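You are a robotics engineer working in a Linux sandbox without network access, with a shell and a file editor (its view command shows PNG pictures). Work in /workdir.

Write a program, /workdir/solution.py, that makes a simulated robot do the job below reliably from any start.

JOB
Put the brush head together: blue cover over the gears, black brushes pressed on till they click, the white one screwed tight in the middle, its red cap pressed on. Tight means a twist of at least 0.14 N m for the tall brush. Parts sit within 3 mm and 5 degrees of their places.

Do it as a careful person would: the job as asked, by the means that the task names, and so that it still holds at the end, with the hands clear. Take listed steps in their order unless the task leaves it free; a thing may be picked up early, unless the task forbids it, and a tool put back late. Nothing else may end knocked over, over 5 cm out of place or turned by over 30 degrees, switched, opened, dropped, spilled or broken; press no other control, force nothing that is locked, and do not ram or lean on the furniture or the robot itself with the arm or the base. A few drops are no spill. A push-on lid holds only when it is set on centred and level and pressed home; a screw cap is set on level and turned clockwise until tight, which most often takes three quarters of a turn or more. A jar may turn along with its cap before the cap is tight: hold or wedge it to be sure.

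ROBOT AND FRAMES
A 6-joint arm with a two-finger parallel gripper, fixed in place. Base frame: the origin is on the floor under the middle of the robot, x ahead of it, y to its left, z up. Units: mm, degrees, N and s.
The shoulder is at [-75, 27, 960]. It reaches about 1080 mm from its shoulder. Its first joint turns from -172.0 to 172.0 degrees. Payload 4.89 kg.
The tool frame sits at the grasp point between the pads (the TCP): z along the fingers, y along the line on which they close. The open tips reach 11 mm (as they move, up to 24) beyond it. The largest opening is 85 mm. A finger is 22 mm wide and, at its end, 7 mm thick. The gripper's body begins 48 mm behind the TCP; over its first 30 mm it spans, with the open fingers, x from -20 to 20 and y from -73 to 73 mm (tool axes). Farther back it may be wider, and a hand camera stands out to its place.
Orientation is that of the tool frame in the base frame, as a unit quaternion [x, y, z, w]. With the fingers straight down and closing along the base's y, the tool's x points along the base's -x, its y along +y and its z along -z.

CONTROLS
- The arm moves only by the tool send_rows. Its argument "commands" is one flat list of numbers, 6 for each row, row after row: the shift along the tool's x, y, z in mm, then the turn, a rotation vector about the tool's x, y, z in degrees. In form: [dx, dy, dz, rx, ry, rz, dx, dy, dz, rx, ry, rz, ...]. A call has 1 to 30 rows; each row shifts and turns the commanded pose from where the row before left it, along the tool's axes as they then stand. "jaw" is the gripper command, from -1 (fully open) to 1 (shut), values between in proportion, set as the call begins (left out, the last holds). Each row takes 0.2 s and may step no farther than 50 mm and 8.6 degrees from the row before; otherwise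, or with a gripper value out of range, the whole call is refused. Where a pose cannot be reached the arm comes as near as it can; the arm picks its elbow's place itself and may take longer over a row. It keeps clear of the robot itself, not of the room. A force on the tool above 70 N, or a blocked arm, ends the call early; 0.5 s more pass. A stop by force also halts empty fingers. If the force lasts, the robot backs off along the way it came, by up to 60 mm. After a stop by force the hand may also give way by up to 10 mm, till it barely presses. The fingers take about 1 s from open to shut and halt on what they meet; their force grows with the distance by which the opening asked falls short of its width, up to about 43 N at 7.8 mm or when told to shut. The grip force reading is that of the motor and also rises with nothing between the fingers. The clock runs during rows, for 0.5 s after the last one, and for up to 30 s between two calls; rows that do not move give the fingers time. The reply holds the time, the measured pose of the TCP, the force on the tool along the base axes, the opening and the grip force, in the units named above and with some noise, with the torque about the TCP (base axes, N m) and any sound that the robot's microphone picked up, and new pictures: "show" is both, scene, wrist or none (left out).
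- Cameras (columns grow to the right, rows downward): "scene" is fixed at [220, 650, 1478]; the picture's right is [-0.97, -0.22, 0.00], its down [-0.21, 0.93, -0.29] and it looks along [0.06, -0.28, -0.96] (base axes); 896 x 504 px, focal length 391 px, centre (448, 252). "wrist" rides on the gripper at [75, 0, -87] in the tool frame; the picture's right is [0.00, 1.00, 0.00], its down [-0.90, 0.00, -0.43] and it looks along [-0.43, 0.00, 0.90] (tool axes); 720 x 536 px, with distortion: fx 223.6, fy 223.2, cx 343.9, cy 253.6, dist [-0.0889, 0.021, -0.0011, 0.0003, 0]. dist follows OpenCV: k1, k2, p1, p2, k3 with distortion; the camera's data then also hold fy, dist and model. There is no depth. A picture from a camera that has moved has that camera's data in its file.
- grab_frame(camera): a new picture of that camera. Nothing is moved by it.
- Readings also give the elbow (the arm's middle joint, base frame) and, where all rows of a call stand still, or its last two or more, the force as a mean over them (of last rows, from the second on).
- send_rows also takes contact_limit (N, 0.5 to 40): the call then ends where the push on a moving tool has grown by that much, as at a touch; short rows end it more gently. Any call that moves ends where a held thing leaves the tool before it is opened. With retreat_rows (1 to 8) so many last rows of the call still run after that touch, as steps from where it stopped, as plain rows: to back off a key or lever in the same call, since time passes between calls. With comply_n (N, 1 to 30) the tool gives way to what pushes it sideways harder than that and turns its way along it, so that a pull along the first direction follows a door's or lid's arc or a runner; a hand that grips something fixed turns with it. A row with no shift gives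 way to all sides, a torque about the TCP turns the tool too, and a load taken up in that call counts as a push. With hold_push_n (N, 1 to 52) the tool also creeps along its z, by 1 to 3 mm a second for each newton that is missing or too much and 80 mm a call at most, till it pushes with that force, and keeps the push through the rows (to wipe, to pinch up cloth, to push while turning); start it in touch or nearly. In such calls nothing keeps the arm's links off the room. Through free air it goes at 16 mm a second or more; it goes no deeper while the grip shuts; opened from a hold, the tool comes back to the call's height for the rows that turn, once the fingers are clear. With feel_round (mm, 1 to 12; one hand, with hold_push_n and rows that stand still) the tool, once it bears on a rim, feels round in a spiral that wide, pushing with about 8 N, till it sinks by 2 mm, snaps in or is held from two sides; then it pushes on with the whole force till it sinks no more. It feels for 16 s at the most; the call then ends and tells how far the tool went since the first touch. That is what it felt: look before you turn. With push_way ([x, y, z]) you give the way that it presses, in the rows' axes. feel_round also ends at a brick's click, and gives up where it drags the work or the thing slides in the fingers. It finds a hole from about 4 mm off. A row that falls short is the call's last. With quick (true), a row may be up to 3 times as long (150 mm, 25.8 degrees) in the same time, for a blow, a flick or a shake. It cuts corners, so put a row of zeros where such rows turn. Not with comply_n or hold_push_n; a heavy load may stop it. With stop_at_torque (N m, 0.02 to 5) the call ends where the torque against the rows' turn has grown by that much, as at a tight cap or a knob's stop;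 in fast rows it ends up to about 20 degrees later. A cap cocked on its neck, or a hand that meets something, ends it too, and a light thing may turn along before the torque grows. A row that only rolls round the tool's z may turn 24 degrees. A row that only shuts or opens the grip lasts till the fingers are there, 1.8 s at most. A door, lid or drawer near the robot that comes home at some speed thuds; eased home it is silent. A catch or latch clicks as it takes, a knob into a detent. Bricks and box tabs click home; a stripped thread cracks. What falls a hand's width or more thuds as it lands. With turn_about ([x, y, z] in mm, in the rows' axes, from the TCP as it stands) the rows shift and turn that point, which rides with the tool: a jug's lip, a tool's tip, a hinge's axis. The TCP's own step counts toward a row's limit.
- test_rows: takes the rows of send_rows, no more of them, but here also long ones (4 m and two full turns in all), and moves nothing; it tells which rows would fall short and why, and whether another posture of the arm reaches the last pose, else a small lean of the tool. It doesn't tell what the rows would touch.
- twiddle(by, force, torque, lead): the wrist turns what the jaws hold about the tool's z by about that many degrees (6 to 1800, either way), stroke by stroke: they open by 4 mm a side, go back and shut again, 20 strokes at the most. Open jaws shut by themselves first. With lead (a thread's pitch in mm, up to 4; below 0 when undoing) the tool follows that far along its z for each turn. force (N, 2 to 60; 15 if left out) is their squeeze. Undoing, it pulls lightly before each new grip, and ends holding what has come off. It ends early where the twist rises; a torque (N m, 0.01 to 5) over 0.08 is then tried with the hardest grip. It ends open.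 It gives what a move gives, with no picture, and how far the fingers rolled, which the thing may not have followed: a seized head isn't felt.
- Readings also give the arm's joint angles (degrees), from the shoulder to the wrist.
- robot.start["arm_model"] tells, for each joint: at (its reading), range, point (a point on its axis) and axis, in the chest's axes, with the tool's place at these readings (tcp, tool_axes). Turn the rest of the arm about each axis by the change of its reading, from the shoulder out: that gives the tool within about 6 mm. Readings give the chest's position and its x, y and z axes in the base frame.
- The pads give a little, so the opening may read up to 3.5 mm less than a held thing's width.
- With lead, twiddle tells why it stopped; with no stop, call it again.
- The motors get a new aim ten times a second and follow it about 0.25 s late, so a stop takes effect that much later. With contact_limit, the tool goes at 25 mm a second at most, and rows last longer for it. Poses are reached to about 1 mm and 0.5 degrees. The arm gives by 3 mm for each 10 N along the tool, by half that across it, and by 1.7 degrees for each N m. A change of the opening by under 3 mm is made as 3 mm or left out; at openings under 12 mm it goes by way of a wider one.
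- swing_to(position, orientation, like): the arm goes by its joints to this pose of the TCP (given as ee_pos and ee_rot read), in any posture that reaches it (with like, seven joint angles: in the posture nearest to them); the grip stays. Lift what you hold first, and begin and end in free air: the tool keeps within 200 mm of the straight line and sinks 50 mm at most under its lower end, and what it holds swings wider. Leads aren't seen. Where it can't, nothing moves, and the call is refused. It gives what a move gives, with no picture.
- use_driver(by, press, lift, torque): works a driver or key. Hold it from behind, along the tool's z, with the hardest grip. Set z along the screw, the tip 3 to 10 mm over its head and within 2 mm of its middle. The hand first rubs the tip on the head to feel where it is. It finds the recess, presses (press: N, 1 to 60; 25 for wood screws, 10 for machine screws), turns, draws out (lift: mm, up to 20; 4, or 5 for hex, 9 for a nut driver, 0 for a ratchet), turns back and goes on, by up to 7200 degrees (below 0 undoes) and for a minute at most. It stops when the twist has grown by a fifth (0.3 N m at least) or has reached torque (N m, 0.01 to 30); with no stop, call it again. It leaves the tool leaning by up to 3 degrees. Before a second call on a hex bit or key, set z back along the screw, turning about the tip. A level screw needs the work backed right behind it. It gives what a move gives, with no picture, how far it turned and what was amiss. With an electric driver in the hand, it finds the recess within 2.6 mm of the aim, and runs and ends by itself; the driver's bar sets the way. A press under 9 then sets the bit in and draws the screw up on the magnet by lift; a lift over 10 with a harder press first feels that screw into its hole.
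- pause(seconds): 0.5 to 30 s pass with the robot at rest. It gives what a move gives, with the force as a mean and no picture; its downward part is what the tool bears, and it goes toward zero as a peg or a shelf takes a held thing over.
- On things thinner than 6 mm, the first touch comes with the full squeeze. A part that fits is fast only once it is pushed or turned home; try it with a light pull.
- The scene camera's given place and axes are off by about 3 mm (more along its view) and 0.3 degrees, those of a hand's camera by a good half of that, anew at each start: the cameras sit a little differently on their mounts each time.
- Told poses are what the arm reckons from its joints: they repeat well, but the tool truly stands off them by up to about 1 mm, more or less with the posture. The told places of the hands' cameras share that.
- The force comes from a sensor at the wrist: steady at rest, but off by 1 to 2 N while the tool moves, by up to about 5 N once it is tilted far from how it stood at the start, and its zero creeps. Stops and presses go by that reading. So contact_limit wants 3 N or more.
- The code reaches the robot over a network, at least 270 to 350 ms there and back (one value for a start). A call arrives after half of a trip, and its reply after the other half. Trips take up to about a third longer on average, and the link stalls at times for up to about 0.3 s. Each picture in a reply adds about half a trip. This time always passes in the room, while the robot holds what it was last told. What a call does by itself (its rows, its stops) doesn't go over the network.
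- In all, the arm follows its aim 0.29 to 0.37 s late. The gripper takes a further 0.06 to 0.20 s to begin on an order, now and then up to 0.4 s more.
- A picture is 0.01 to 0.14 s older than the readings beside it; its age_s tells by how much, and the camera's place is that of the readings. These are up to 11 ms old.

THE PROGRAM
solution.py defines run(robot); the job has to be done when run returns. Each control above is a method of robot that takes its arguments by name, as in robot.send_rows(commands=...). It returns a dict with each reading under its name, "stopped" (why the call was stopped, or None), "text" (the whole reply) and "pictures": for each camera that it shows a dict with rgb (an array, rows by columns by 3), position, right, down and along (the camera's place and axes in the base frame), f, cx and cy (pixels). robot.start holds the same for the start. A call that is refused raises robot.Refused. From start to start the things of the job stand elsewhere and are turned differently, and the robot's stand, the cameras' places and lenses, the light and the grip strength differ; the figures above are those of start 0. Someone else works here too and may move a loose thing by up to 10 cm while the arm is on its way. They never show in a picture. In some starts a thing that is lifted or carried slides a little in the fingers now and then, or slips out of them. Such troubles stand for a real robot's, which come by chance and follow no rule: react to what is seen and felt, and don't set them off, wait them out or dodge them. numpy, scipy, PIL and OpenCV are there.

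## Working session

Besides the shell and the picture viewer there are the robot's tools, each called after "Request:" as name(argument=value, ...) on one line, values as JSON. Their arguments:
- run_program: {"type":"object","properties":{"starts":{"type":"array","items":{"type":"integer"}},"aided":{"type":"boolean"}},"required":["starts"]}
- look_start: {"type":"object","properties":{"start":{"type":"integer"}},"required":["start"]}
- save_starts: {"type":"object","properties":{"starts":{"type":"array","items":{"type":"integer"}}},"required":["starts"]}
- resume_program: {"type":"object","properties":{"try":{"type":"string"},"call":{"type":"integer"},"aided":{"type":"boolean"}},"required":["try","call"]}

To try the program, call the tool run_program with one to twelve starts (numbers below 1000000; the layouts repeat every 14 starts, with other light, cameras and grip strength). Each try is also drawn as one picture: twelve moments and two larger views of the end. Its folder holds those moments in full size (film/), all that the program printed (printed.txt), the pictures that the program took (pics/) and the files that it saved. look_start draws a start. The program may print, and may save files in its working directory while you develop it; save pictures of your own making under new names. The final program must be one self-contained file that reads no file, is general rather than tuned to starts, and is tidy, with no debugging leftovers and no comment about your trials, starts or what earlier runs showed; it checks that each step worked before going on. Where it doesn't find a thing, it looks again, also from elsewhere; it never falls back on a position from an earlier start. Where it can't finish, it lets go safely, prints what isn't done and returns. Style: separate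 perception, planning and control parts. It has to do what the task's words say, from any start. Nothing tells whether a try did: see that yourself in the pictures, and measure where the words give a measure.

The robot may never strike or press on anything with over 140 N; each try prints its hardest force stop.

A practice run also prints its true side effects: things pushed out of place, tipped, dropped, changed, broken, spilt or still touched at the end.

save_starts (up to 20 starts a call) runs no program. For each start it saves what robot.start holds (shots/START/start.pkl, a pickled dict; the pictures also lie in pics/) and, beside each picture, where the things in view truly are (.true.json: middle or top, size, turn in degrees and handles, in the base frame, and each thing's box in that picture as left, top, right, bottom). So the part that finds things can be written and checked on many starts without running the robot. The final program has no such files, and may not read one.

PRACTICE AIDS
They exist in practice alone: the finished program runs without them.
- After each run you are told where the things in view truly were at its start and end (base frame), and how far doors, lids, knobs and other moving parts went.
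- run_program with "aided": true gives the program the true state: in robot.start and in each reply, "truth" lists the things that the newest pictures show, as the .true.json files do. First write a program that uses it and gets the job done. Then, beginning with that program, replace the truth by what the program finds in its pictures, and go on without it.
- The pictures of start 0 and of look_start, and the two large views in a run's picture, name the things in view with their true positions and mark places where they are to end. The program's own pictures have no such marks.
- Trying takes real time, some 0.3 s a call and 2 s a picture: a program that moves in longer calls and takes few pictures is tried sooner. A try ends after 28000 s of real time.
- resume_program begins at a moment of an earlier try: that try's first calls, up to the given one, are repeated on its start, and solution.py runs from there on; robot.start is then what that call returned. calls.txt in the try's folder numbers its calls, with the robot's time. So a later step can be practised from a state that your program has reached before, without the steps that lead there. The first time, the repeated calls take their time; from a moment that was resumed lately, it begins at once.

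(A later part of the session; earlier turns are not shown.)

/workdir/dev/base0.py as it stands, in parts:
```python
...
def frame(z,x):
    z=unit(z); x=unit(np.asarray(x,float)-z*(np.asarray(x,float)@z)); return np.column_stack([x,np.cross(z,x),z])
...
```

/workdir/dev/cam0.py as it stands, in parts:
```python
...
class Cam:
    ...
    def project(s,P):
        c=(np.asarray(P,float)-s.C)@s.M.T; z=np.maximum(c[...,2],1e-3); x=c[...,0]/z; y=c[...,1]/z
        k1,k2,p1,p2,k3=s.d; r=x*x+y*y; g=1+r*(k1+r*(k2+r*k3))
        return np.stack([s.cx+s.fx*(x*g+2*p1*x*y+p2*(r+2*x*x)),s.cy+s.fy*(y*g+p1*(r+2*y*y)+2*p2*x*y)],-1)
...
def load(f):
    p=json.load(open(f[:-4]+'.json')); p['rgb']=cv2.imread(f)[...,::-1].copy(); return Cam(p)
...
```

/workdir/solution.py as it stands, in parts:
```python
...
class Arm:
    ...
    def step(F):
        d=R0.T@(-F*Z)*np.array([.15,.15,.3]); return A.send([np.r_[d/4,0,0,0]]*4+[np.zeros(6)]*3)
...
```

View /workdir/pics/a.png

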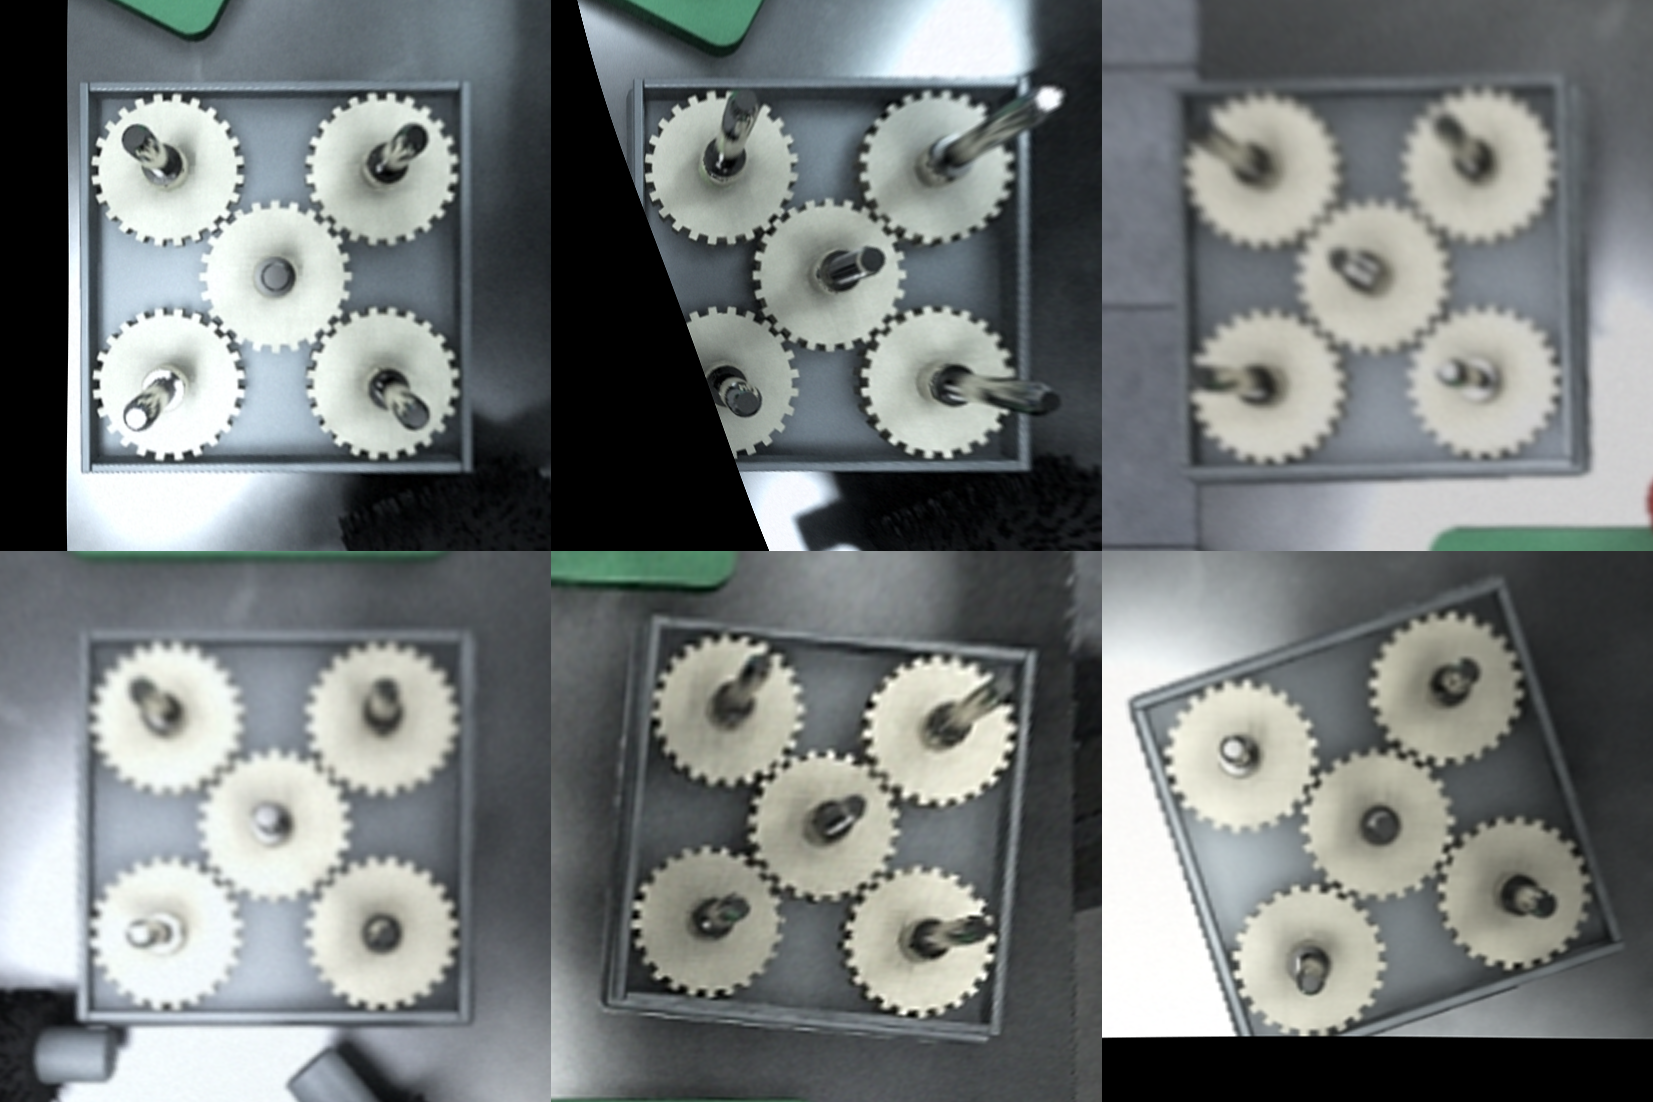

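```bash
cd /workdir; cat > dev/t1.py <<'E'
import sys; sys.path.insert(0,'dev')
from cam0 import *
np.set_printoptions(precision=2,suppress=True,linewidth=200)
for s in [0,2,3,4,5,6,7,8,9,10,11,13]:
    D=[pickle.load(open(f'runs/010_start{s}/s{k}.pkl','rb')) for k in range(5)]
    cams=[Cam(d['pic']) for d in D]
    px=np.concatenate([cv2.GaussianBlur(c.rgb[:265].astype(np.float32),(0,0),1.5).reshape(-1,3) for c in cams]); L=px.mean(1)
    hi=np.median(px[L>np.percentile(L,98)],0)
    mid=np.concatenate([c.rgb[:265,250:440].reshape(-1,3) for c in cams]).astype(float); l=mid.mean(1); ok=(np.ptp(mid,axis=1)<0.18*l)&(l>50)&(l<190)
    grey=np.median(mid[ok]/l[ok,None],0)
    T={}
    for d in D:
        for t in d['truth']: T[(t['name'],tuple(t['centre']))]=t
    out={}
    for (n,c),t in T.items():
        for cam in cams:
            uv=cam.project(np.array(c)+[0,0,0]); u,v=np.round(uv).astype(int)
            if 10<v<255 and 10<u<700:
                r=6 if 'brush' in n else 2
                out.setdefault(n,[]).append(cam.rgb[v-r:v+r+1,u-r:u+r+1].reshape(-1,3).mean(0))
    w=np.array(out['tall brush']); b=np.array(out['short brush'])
    print(s,'hi',hi,'grey',grey,'black',b.mean(1).min().round(),np.median(b.mean(1)).round(),b.mean(1).max().round(),'white',w.mean(0),((w[:,0]/grey[0]-w[:,2]/grey[2])/w.mean(1)),'cap',np.median(out['bumper cap'],0))
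E
python dev/t1.py
```

```text
0 hi [236.79 236.68 237.53] grey [0.97 1.   1.03] black 13.0 22.0 29.0 white [134.41 133.38 124.35] [0.15 0.14] cap [171.1   50.64  47.06]
2 hi [230.23 236.87 239.25] grey [0.95 1.   1.05] black 13.0 31.0 33.0 white [159.76 159.74 152.25] [0.14] cap [204.38  63.22  59.6 ]
3 hi [254.72 254.72 254.72] grey [0.99 0.99 1.01] black 21.0 38.0 165.0 white [103.99  99.64  92.11] [0.14 0.14] cap [201.8   72.06  68.36]
4 hi [254.12 254.05 254.33] grey [0.97 1.   1.03] black 23.0 28.0 100.0 white [99.78 99.41 92.69] [0.13 0.13] cap [190.14  71.54  69.04]
5 hi [254.84 254.84 254.84] grey [0.97 1.01 1.02] black 18.0 29.0 41.0 white [163.06 162.32 149.32] [0.13 0.13] cap [207.2   63.62  57.92]
6 hi [254.69 254.7  254.7 ] grey [0.96 1.01 1.03] black 19.0 31.0 42.0 white [177.7  178.88 168.5 ] [0.11] cap [213.92  66.56  60.68]
7 hi [254.68 254.69 254.67] grey [1.   1.03 0.97] black 23.0 34.0 40.0 white [97.77 96.65 82.9 ] [0.14 0.14 0.14 0.14 0.14 0.14] cap [153.34  53.18  45.9 ]
8 hi [252.03 252.44 252.57] grey [0.93 1.   1.07] black 23.0 28.0 36.0 white [138.73 143.72 141.04] [0.13 0.12] cap [139.2   45.92  44.72]
9 hi [249.62 250.52 252.19] grey [0.99 1.02 0.99] black 19.0 26.0 146.0 white [166.29 164.58 146.55] [0.12 0.14] cap [201.78  61.14  52.74]
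10 hi [254.42 254.45 254.45] grey [0.95 1.   1.04] black 26.0 39.0 52.0 white [129.04 129.81 122.71] [0.14 0.14] cap [168.18  63.7   63.46]
11 hi [250.95 254.   254.59] grey [0.96 1.   1.04] black 23.0 27.0 29.0 white [155.79 155.34 148.15] [0.13] cap [180.72  62.84  61.02]
13 hi [253.96 254.35 254.29] grey [0.97 1.01 1.02] black 26.0 32.0 35.0 white [178.11 177.31 164.31] [0.14 0.13] cap [195.32  55.66  49.32]/workdir/dev/t1.py:17: RuntimeWarning: invalid value encountered in cast
  uv=cam.project(np.array(c)+[0,0,0]); u,v=np.round(uv).astype(int)
```

```bash
mkdir -p /workdir/src; cd /workdir; cat > src/a_head.py <<'E'
"""Assemble the brush head: gear cover, four black brushes, white brush, red cap.

Units are mm, degrees and N. A pose is a 4 x 4 matrix in the base frame. The z axis of a part
points up once the part is mounted.

The file has five parts: geometry, perception, planning, control and the job itself.
"""
import itertools
from collections import namedtuple

import cv2
import numpy as np
from scipy.spatial.transform import Rotation

# ======================================================================================
# Geometry: poses, the parts and the robot
# ======================================================================================

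X, Y, Z = np.eye(3)


def unit(v):
    v = np.asarray(v, float)
    return v / np.maximum(np.linalg.norm(v, axis=-1, keepdims=True), 1e-9)


def pose(position=(0, 0, 0), rotation=np.eye(3)):
    matrix = np.eye(4)
    matrix[:3, :3], matrix[:3, 3] = rotation, position
    return matrix


def turn(axis, degrees):
    return pose(rotation=Rotation.from_rotvec(unit(axis) * np.radians(degrees)).as_matrix())


def aimed(position, z_axis, x_hint=None):
    """The pose with this z axis whose x axis is nearest to the hint."""
    z = unit(z_axis)
    hint = np.eye(3)[np.argmin(abs(z))] if x_hint is None else np.asarray(x_hint, float)
    x = unit(hint - z * (hint @ z))
    return pose(position, np.column_stack([x, np.cross(z, x), z]))


def inverse(matrix):
    return pose(-matrix[:3, 3] @ matrix[:3, :3], matrix[:3, :3].T)


def apply(matrix, points):
    return np.asarray(points, float) @ matrix[:3, :3].T + matrix[:3, 3]


def moved(matrix, shift):
    return pose(shift) @ matrix


def screw(step):
    """The pose for a shift and a rotation vector in degrees."""
    return pose(step[:3], Rotation.from_rotvec(np.radians(step[3:])).as_matrix())


def step_between(start, end):
    relative = inverse(start) @ end
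    return np.r_[relative[:3, 3], np.degrees(Rotation.from_matrix(relative[:3, :3]).as_rotvec())]


def angle_between(a, b):
    return np.degrees(np.arccos(np.clip(unit(a) @ unit(b), -1, 1)))


def distance(a, b):
    return np.linalg.norm(a[:3, 3] - b[:3, 3])


def ramp(value, zero, one):
    return np.clip((value - zero) / (one - zero), 0, 1)


# A round part is a stack of drums along its z axis, measured from its middle.
Drum = namedtuple("Drum", "radius low high colour")
Kind = namedtuple("Kind", "name colour drums")

BLACK = Kind("black brush", "black", (Drum(26, -36, 50, "black"), Drum(11.5, -74, -36, "grey"),
                                      Drum(11, 50, 74, "grey")))
WHITE = Kind("white brush", "cream", (Drum(27, -61, 59, "cream"), Drum(11.5, -98, -61, "grey"),
                                      Drum(11, 59, 84, "grey"), Drum(5.5, 84, 98, "grey")))
CAP = Kind("red cap", "red", (Drum(15, -12, 12, "red"),))
COVER = Kind("blue cover", "blue", ())      # origin: middle of the plate's top; fins along x
DRIVE = Kind("drive", "cream", ())          # origin: top of the middle gear

BENCH_TOP, BENCH_DEPTH = 750, 380
GEAR_TOP, GEAR_RADIUS = 779, 28.5
SPINDLES = 42.4 * np.array([[0, 0, 0], [1, 1, 0], [-1, 1, 0], [-1, -1, 0], [1, -1, 0]])
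SPINDLE_TIPS = (810, 822, 822, 822, 822)
COVER_HALF, COVER_THICKNESS, HOLE_RADIUS = 78, 4, 10
FIN_MIDDLE, FIN_HALF = np.array([60, 0, 10]), np.array([15, 4, 10])
COVER_SEAT, BRUSH_SEAT, CAP_SEAT = 787, 790, 974

CAMERA_IN_TOOL = np.array([75, 0, -87])
FULL_OPENING = 85


def knuckle(opening):
    """The tool z of the fingers' last joint, which swings forward as they close."""
    return -77.5 + np.sqrt(57.5 ** 2 - (opening / 2 - 5.7) ** 2)


def fingertip(opening):
    return knuckle(opening) + 44.5


def finger_balls(opening):
    """Balls (x, y, z, radius in the tool frame) that fill both fingers."""
    y, z = opening / 2, knuckle(opening)
    balls = [(x, y + 3.7, z + along, 4) for x in (-7.3, 0, 7.3) for along in (40.8, 33, 25, 17, 10)]
    balls += [(x, y + out, z + along, 8) for x in (-5.5, 5.5)
              for out, along in ((9, 2), (12, 11), (20, 0), (25, -7))]
    for share in (0.25, 0.5, 0.75):
        balls += [(x, 13 + share * (y - 5.5), -77.5 + share * (z + 77.5), 8) for x in (-12, 12)]
        balls.append((0, 58 + share * (y - 32.5), -80 + share * (z + 73), 13))
    balls = np.array(balls)
    return np.vstack([balls, balls * [1, -1, 1, 1]])
E
cat > src/b_view.py <<'E'


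# ======================================================================================
# Perception
# ======================================================================================

def sample(image, pixels, outside=0.0):
    """Bilinear values of an image at an array of pixels, rows by columns by 2."""
    pixels = np.clip(pixels, -1e4, 1e4).astype(np.float32)
    return cv2.remap(image, pixels[..., 0], pixels[..., 1], cv2.INTER_LINEAR,
                     borderMode=cv2.BORDER_CONSTANT, borderValue=outside)


def blur(image, sigma):
    return cv2.GaussianBlur(image, (0, 0), sigma)


def grey_balance(pictures):
    """The colour that the steel of the bench has in these pictures, at unit brightness."""
    pixels = np.vstack([picture["rgb"][:260:2, 250:440:2].reshape(-1, 3) for picture in pictures])
    pixels = pixels.astype(np.float32)
    light = pixels.mean(1)
    plain = (np.ptp(pixels, axis=1) < 0.18 * light) & (light > 50) & (light < 190)
    if plain.sum() < 100:
        return np.ones(3, np.float32)
    return np.median(pixels[plain] / light[plain, None], axis=0)


class View:
    """A picture of the hand camera: its lens, its place and maps of how well colours match."""

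    def __init__(self, picture, opening, tool, balance):
        self.focal = np.array([picture["f"], picture.get("fy", picture["f"])])
        self.centre = np.array([picture["cx"], picture["cy"]])
        self.lens = picture.get("dist", [0] * 5)
        self.told = aimed(picture["position"], picture["along"], picture["right"])
        self.camera = self.told
        self.tool = tool
        self.clear = np.zeros(picture["rgb"].shape[:2], np.float32)
        self.clear[3:380, 3:-3] = 1
        fingers = finger_balls(opening)
        self.hide(apply(tool, fingers[:, :3]), fingers[:, 3] + 2.5)
        self.rgb = blur(picture["rgb"].astype(np.float32), 0.7) / balance
        self.match = self._colour_maps()

    def _colour_maps(self):
        red, green, blue = self.rgb.transpose(2, 0, 1)
        light = self.rgb.mean(2)
        colourful = np.ptp(self.rgb, axis=2) / (light + 25)
        glare = blur(ramp(light, 215, 230), 1.0)
        warm = blur((red - blue) / (light + 8) * (1 - glare), 1.3)
        plain = ramp(blur(abs(red - green) / (light + 8), 1.0), 0.13, 0.07)
        return {
            "black": ramp(blur(light, 0.8), 66, 36) * ramp(colourful, 0.45, 0.25),
            "cream": ramp(warm, 0.03, 0.10) * plain * ramp(blur(light, 2.0), 30, 50),
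            "red": ramp((red - np.maximum(green, blue)) / (red + 20), 0.15, 0.5),
            "blue": ramp((blue - np.maximum(red, green)) / (blue + 20), 0.12, 0.42),
            "grey": ramp(colourful, 0.4, 0.25),
        }

    @property
    def eye(self):
        return self.camera[:3, 3]

    def project(self, points):
        local = (np.asarray(points, float) - self.eye) @ self.camera[:3, :3]
        x, y = np.moveaxis(local[..., :2] / np.maximum(local[..., 2:], 1), -1, 0)
        k1, k2, p1, p2, k3 = self.lens
        r = x * x + y * y
        gain = 1 + r * (k1 + r * (k2 + r * k3))
        bent = np.stack([x * gain + 2 * p1 * x * y + p2 * (r + 2 * x * x),
                         y * gain + p1 * (r + 2 * y * y) + 2 * p2 * x * y], -1)
        return bent * self.focal + self.centre

    def hide(self, centres, radii):
        """Leave out what these balls cover in the picture."""
        depths = (centres - self.eye) @ self.camera[:3, 2]
        for pixel, depth, radius in zip(self.project(centres), depths, radii):
            if depth > radius and abs(pixel).max() < 2000:
                cv2.circle(self.clear, tuple(int(v) for v in pixel.round()),
                           int(self.focal[0] * radius / depth + 1), 0, -1)

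    def look_up(self, colour, points):
        """How well the colour matches at a grid of points; nan where they are not in sight."""
        pixels = self.project(points)
        return np.where(sample(self.clear, pixels) > 0.5, sample(self.match[colour], pixels), np.nan)
E
cat > dev/lib.py <<'E'
import glob,pickle,sys,json,warnings
src=''.join(open(f).read() for f in sorted(glob.glob('/workdir/src/[a-z]_*.py')))
open('/tmp/all_src.py','w').write(src)
exec(compile(src,'/tmp/all_src.py','exec'))
np.set_printoptions(precision=1,suppress=True,linewidth=200)
def load_views(files,opening=85,bal=None):
    D=[pickle.load(open(f,'rb')) for f in files]
    bal=grey_balance([d['pic'] for d in D]) if bal is None else bal
    T={}
    for d in D:
        for t in d.get('truth') or []: T[(t['name'],tuple(t['centre']))]=t
    return [View(d['pic'],opening,pose(d['p'],d['R']),bal) for d in D],list(T.values())
def survey(s): return load_views([f'/workdir/runs/010_start{s}/s{k}.pkl' for k in range(5)])
STARTS=[0,2,3,4,5,6,7,8,9,10,11,13]
def bgr(v): return np.ascontiguousarray(np.clip(v.rgb,0,255).astype(np.uint8)[...,::-1])
def tile(ims,cols):
    ims=list(ims)
    while len(ims)%cols: ims.append(ims[0]*0)
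    return np.vstack([np.hstack(ims[i:i+cols]) for i in range(0,len(ims),cols)])
E
cat > dev/t1.py <<'E'
exec(open('dev/lib.py').read())
ims=[]
for s,k in [(0,2),(3,2),(7,2),(8,2),(10,2)]:
    V,T=survey(s); v=V[k]
    a=bgr(v); a[v.clear<0.5]//=2; a[v.clear<0.5,2]+=80
    m=v.match
    ims+=[a[:340,60:660],(np.dstack([m['black']]*3)*255).astype(np.uint8)[:340,60:660],(np.dstack([m['blue'],m['cream'],m['red']])*255).astype(np.uint8)[:340,60:660]]
cv2.imwrite('pics/a.png',tile(ims,3))
E
python dev/t1.py
```

```text
(no output)
```

View /workdir/pics/a.png

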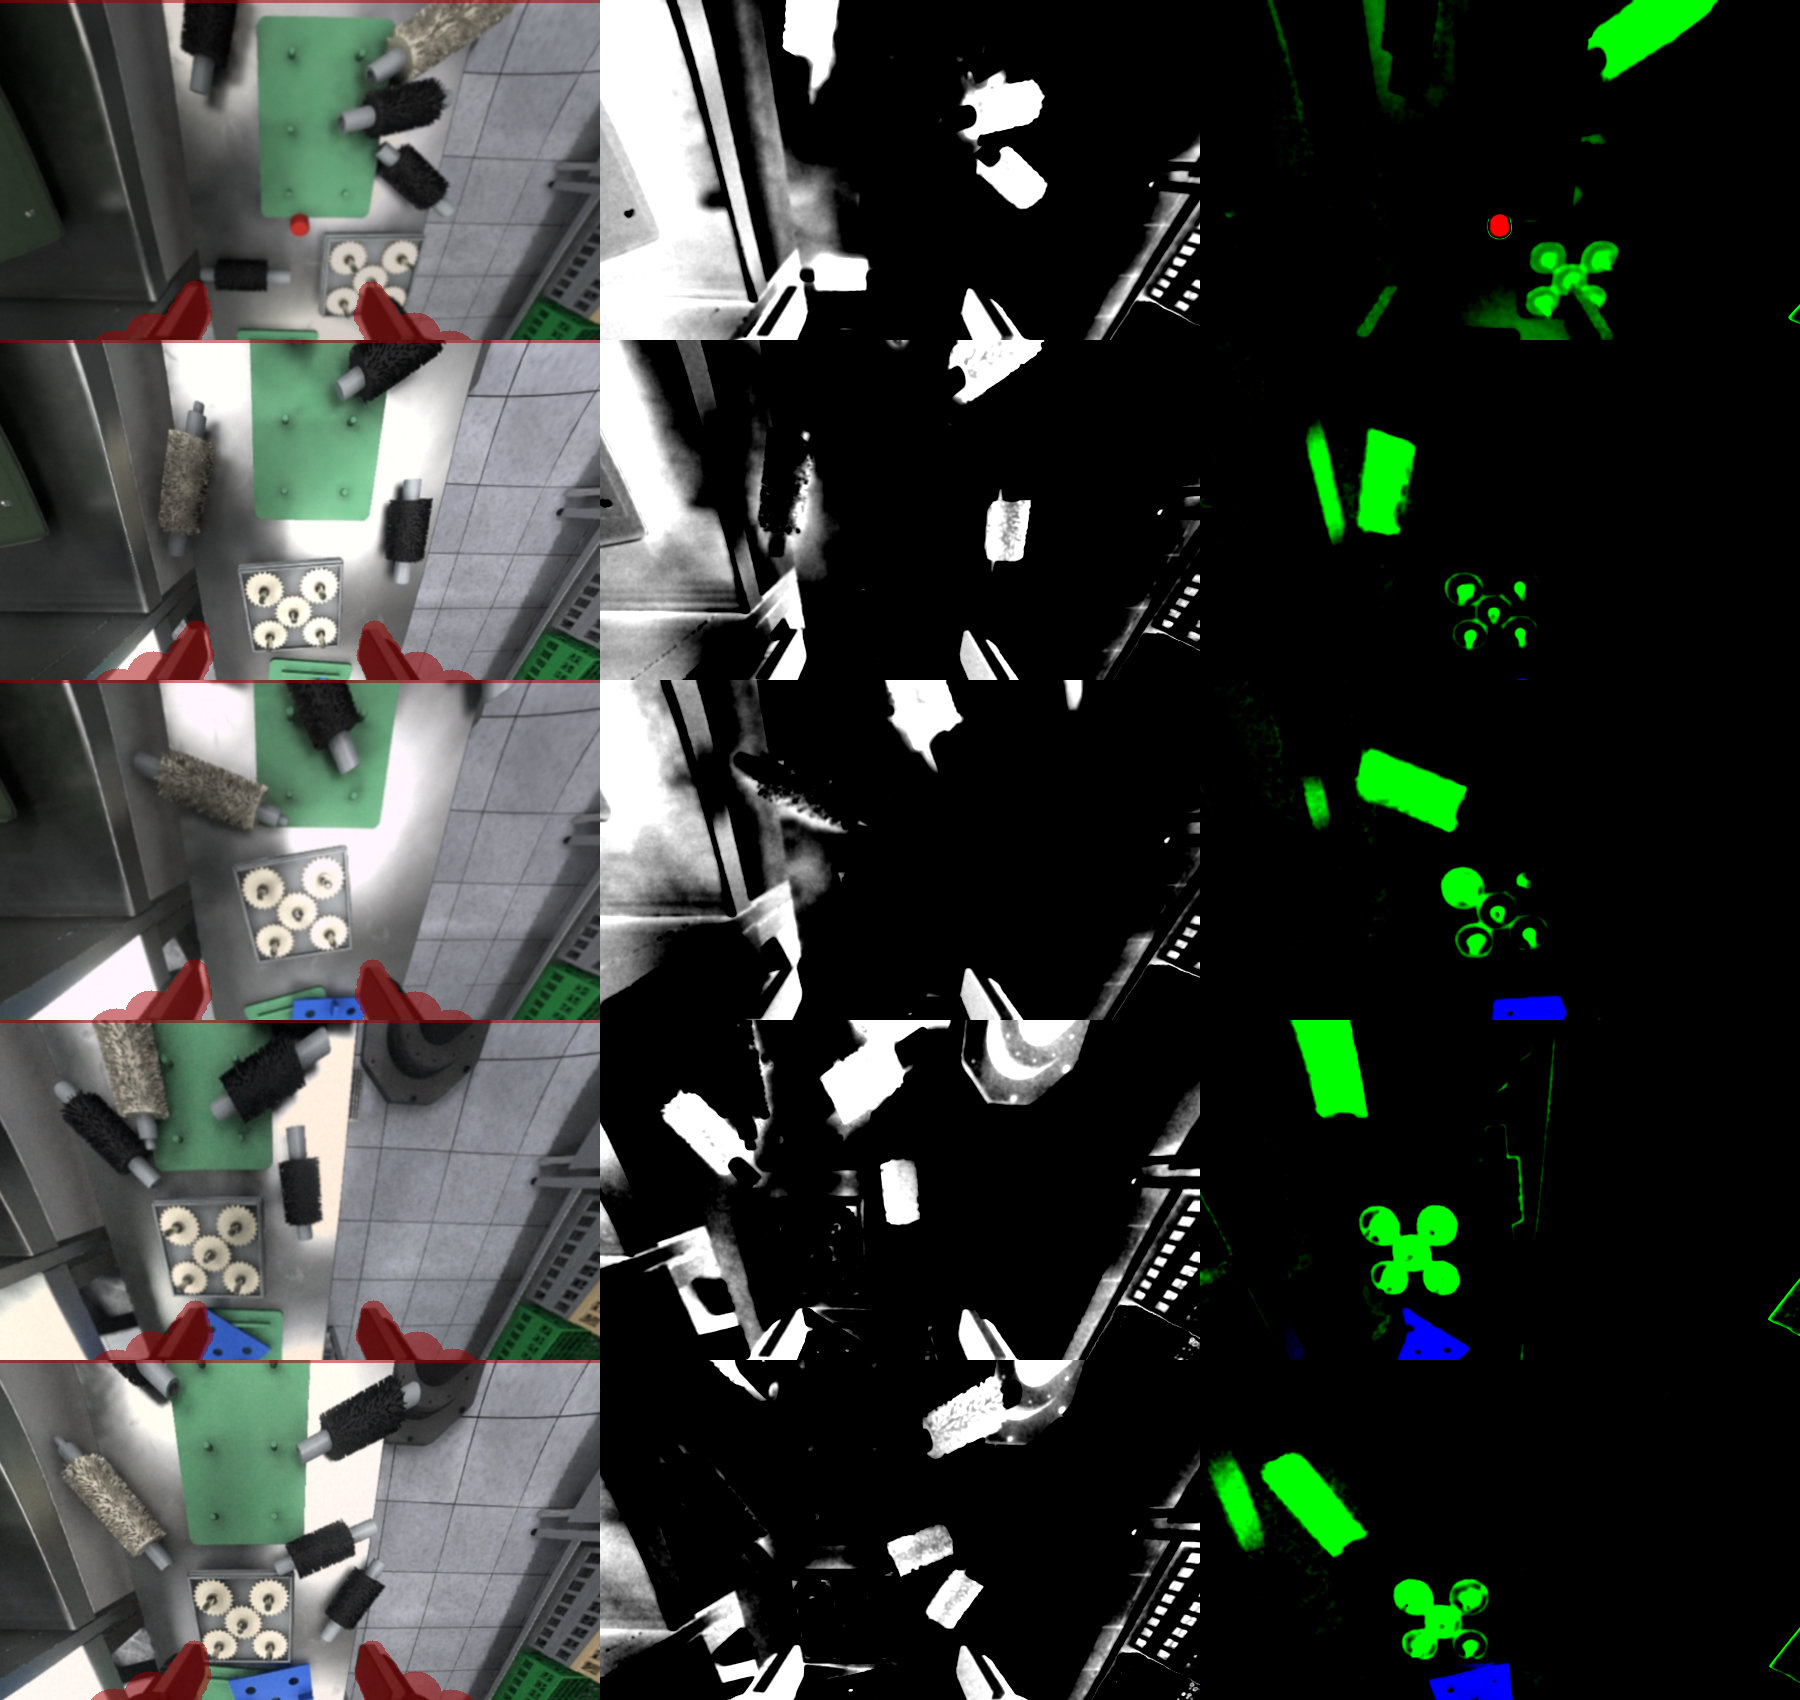

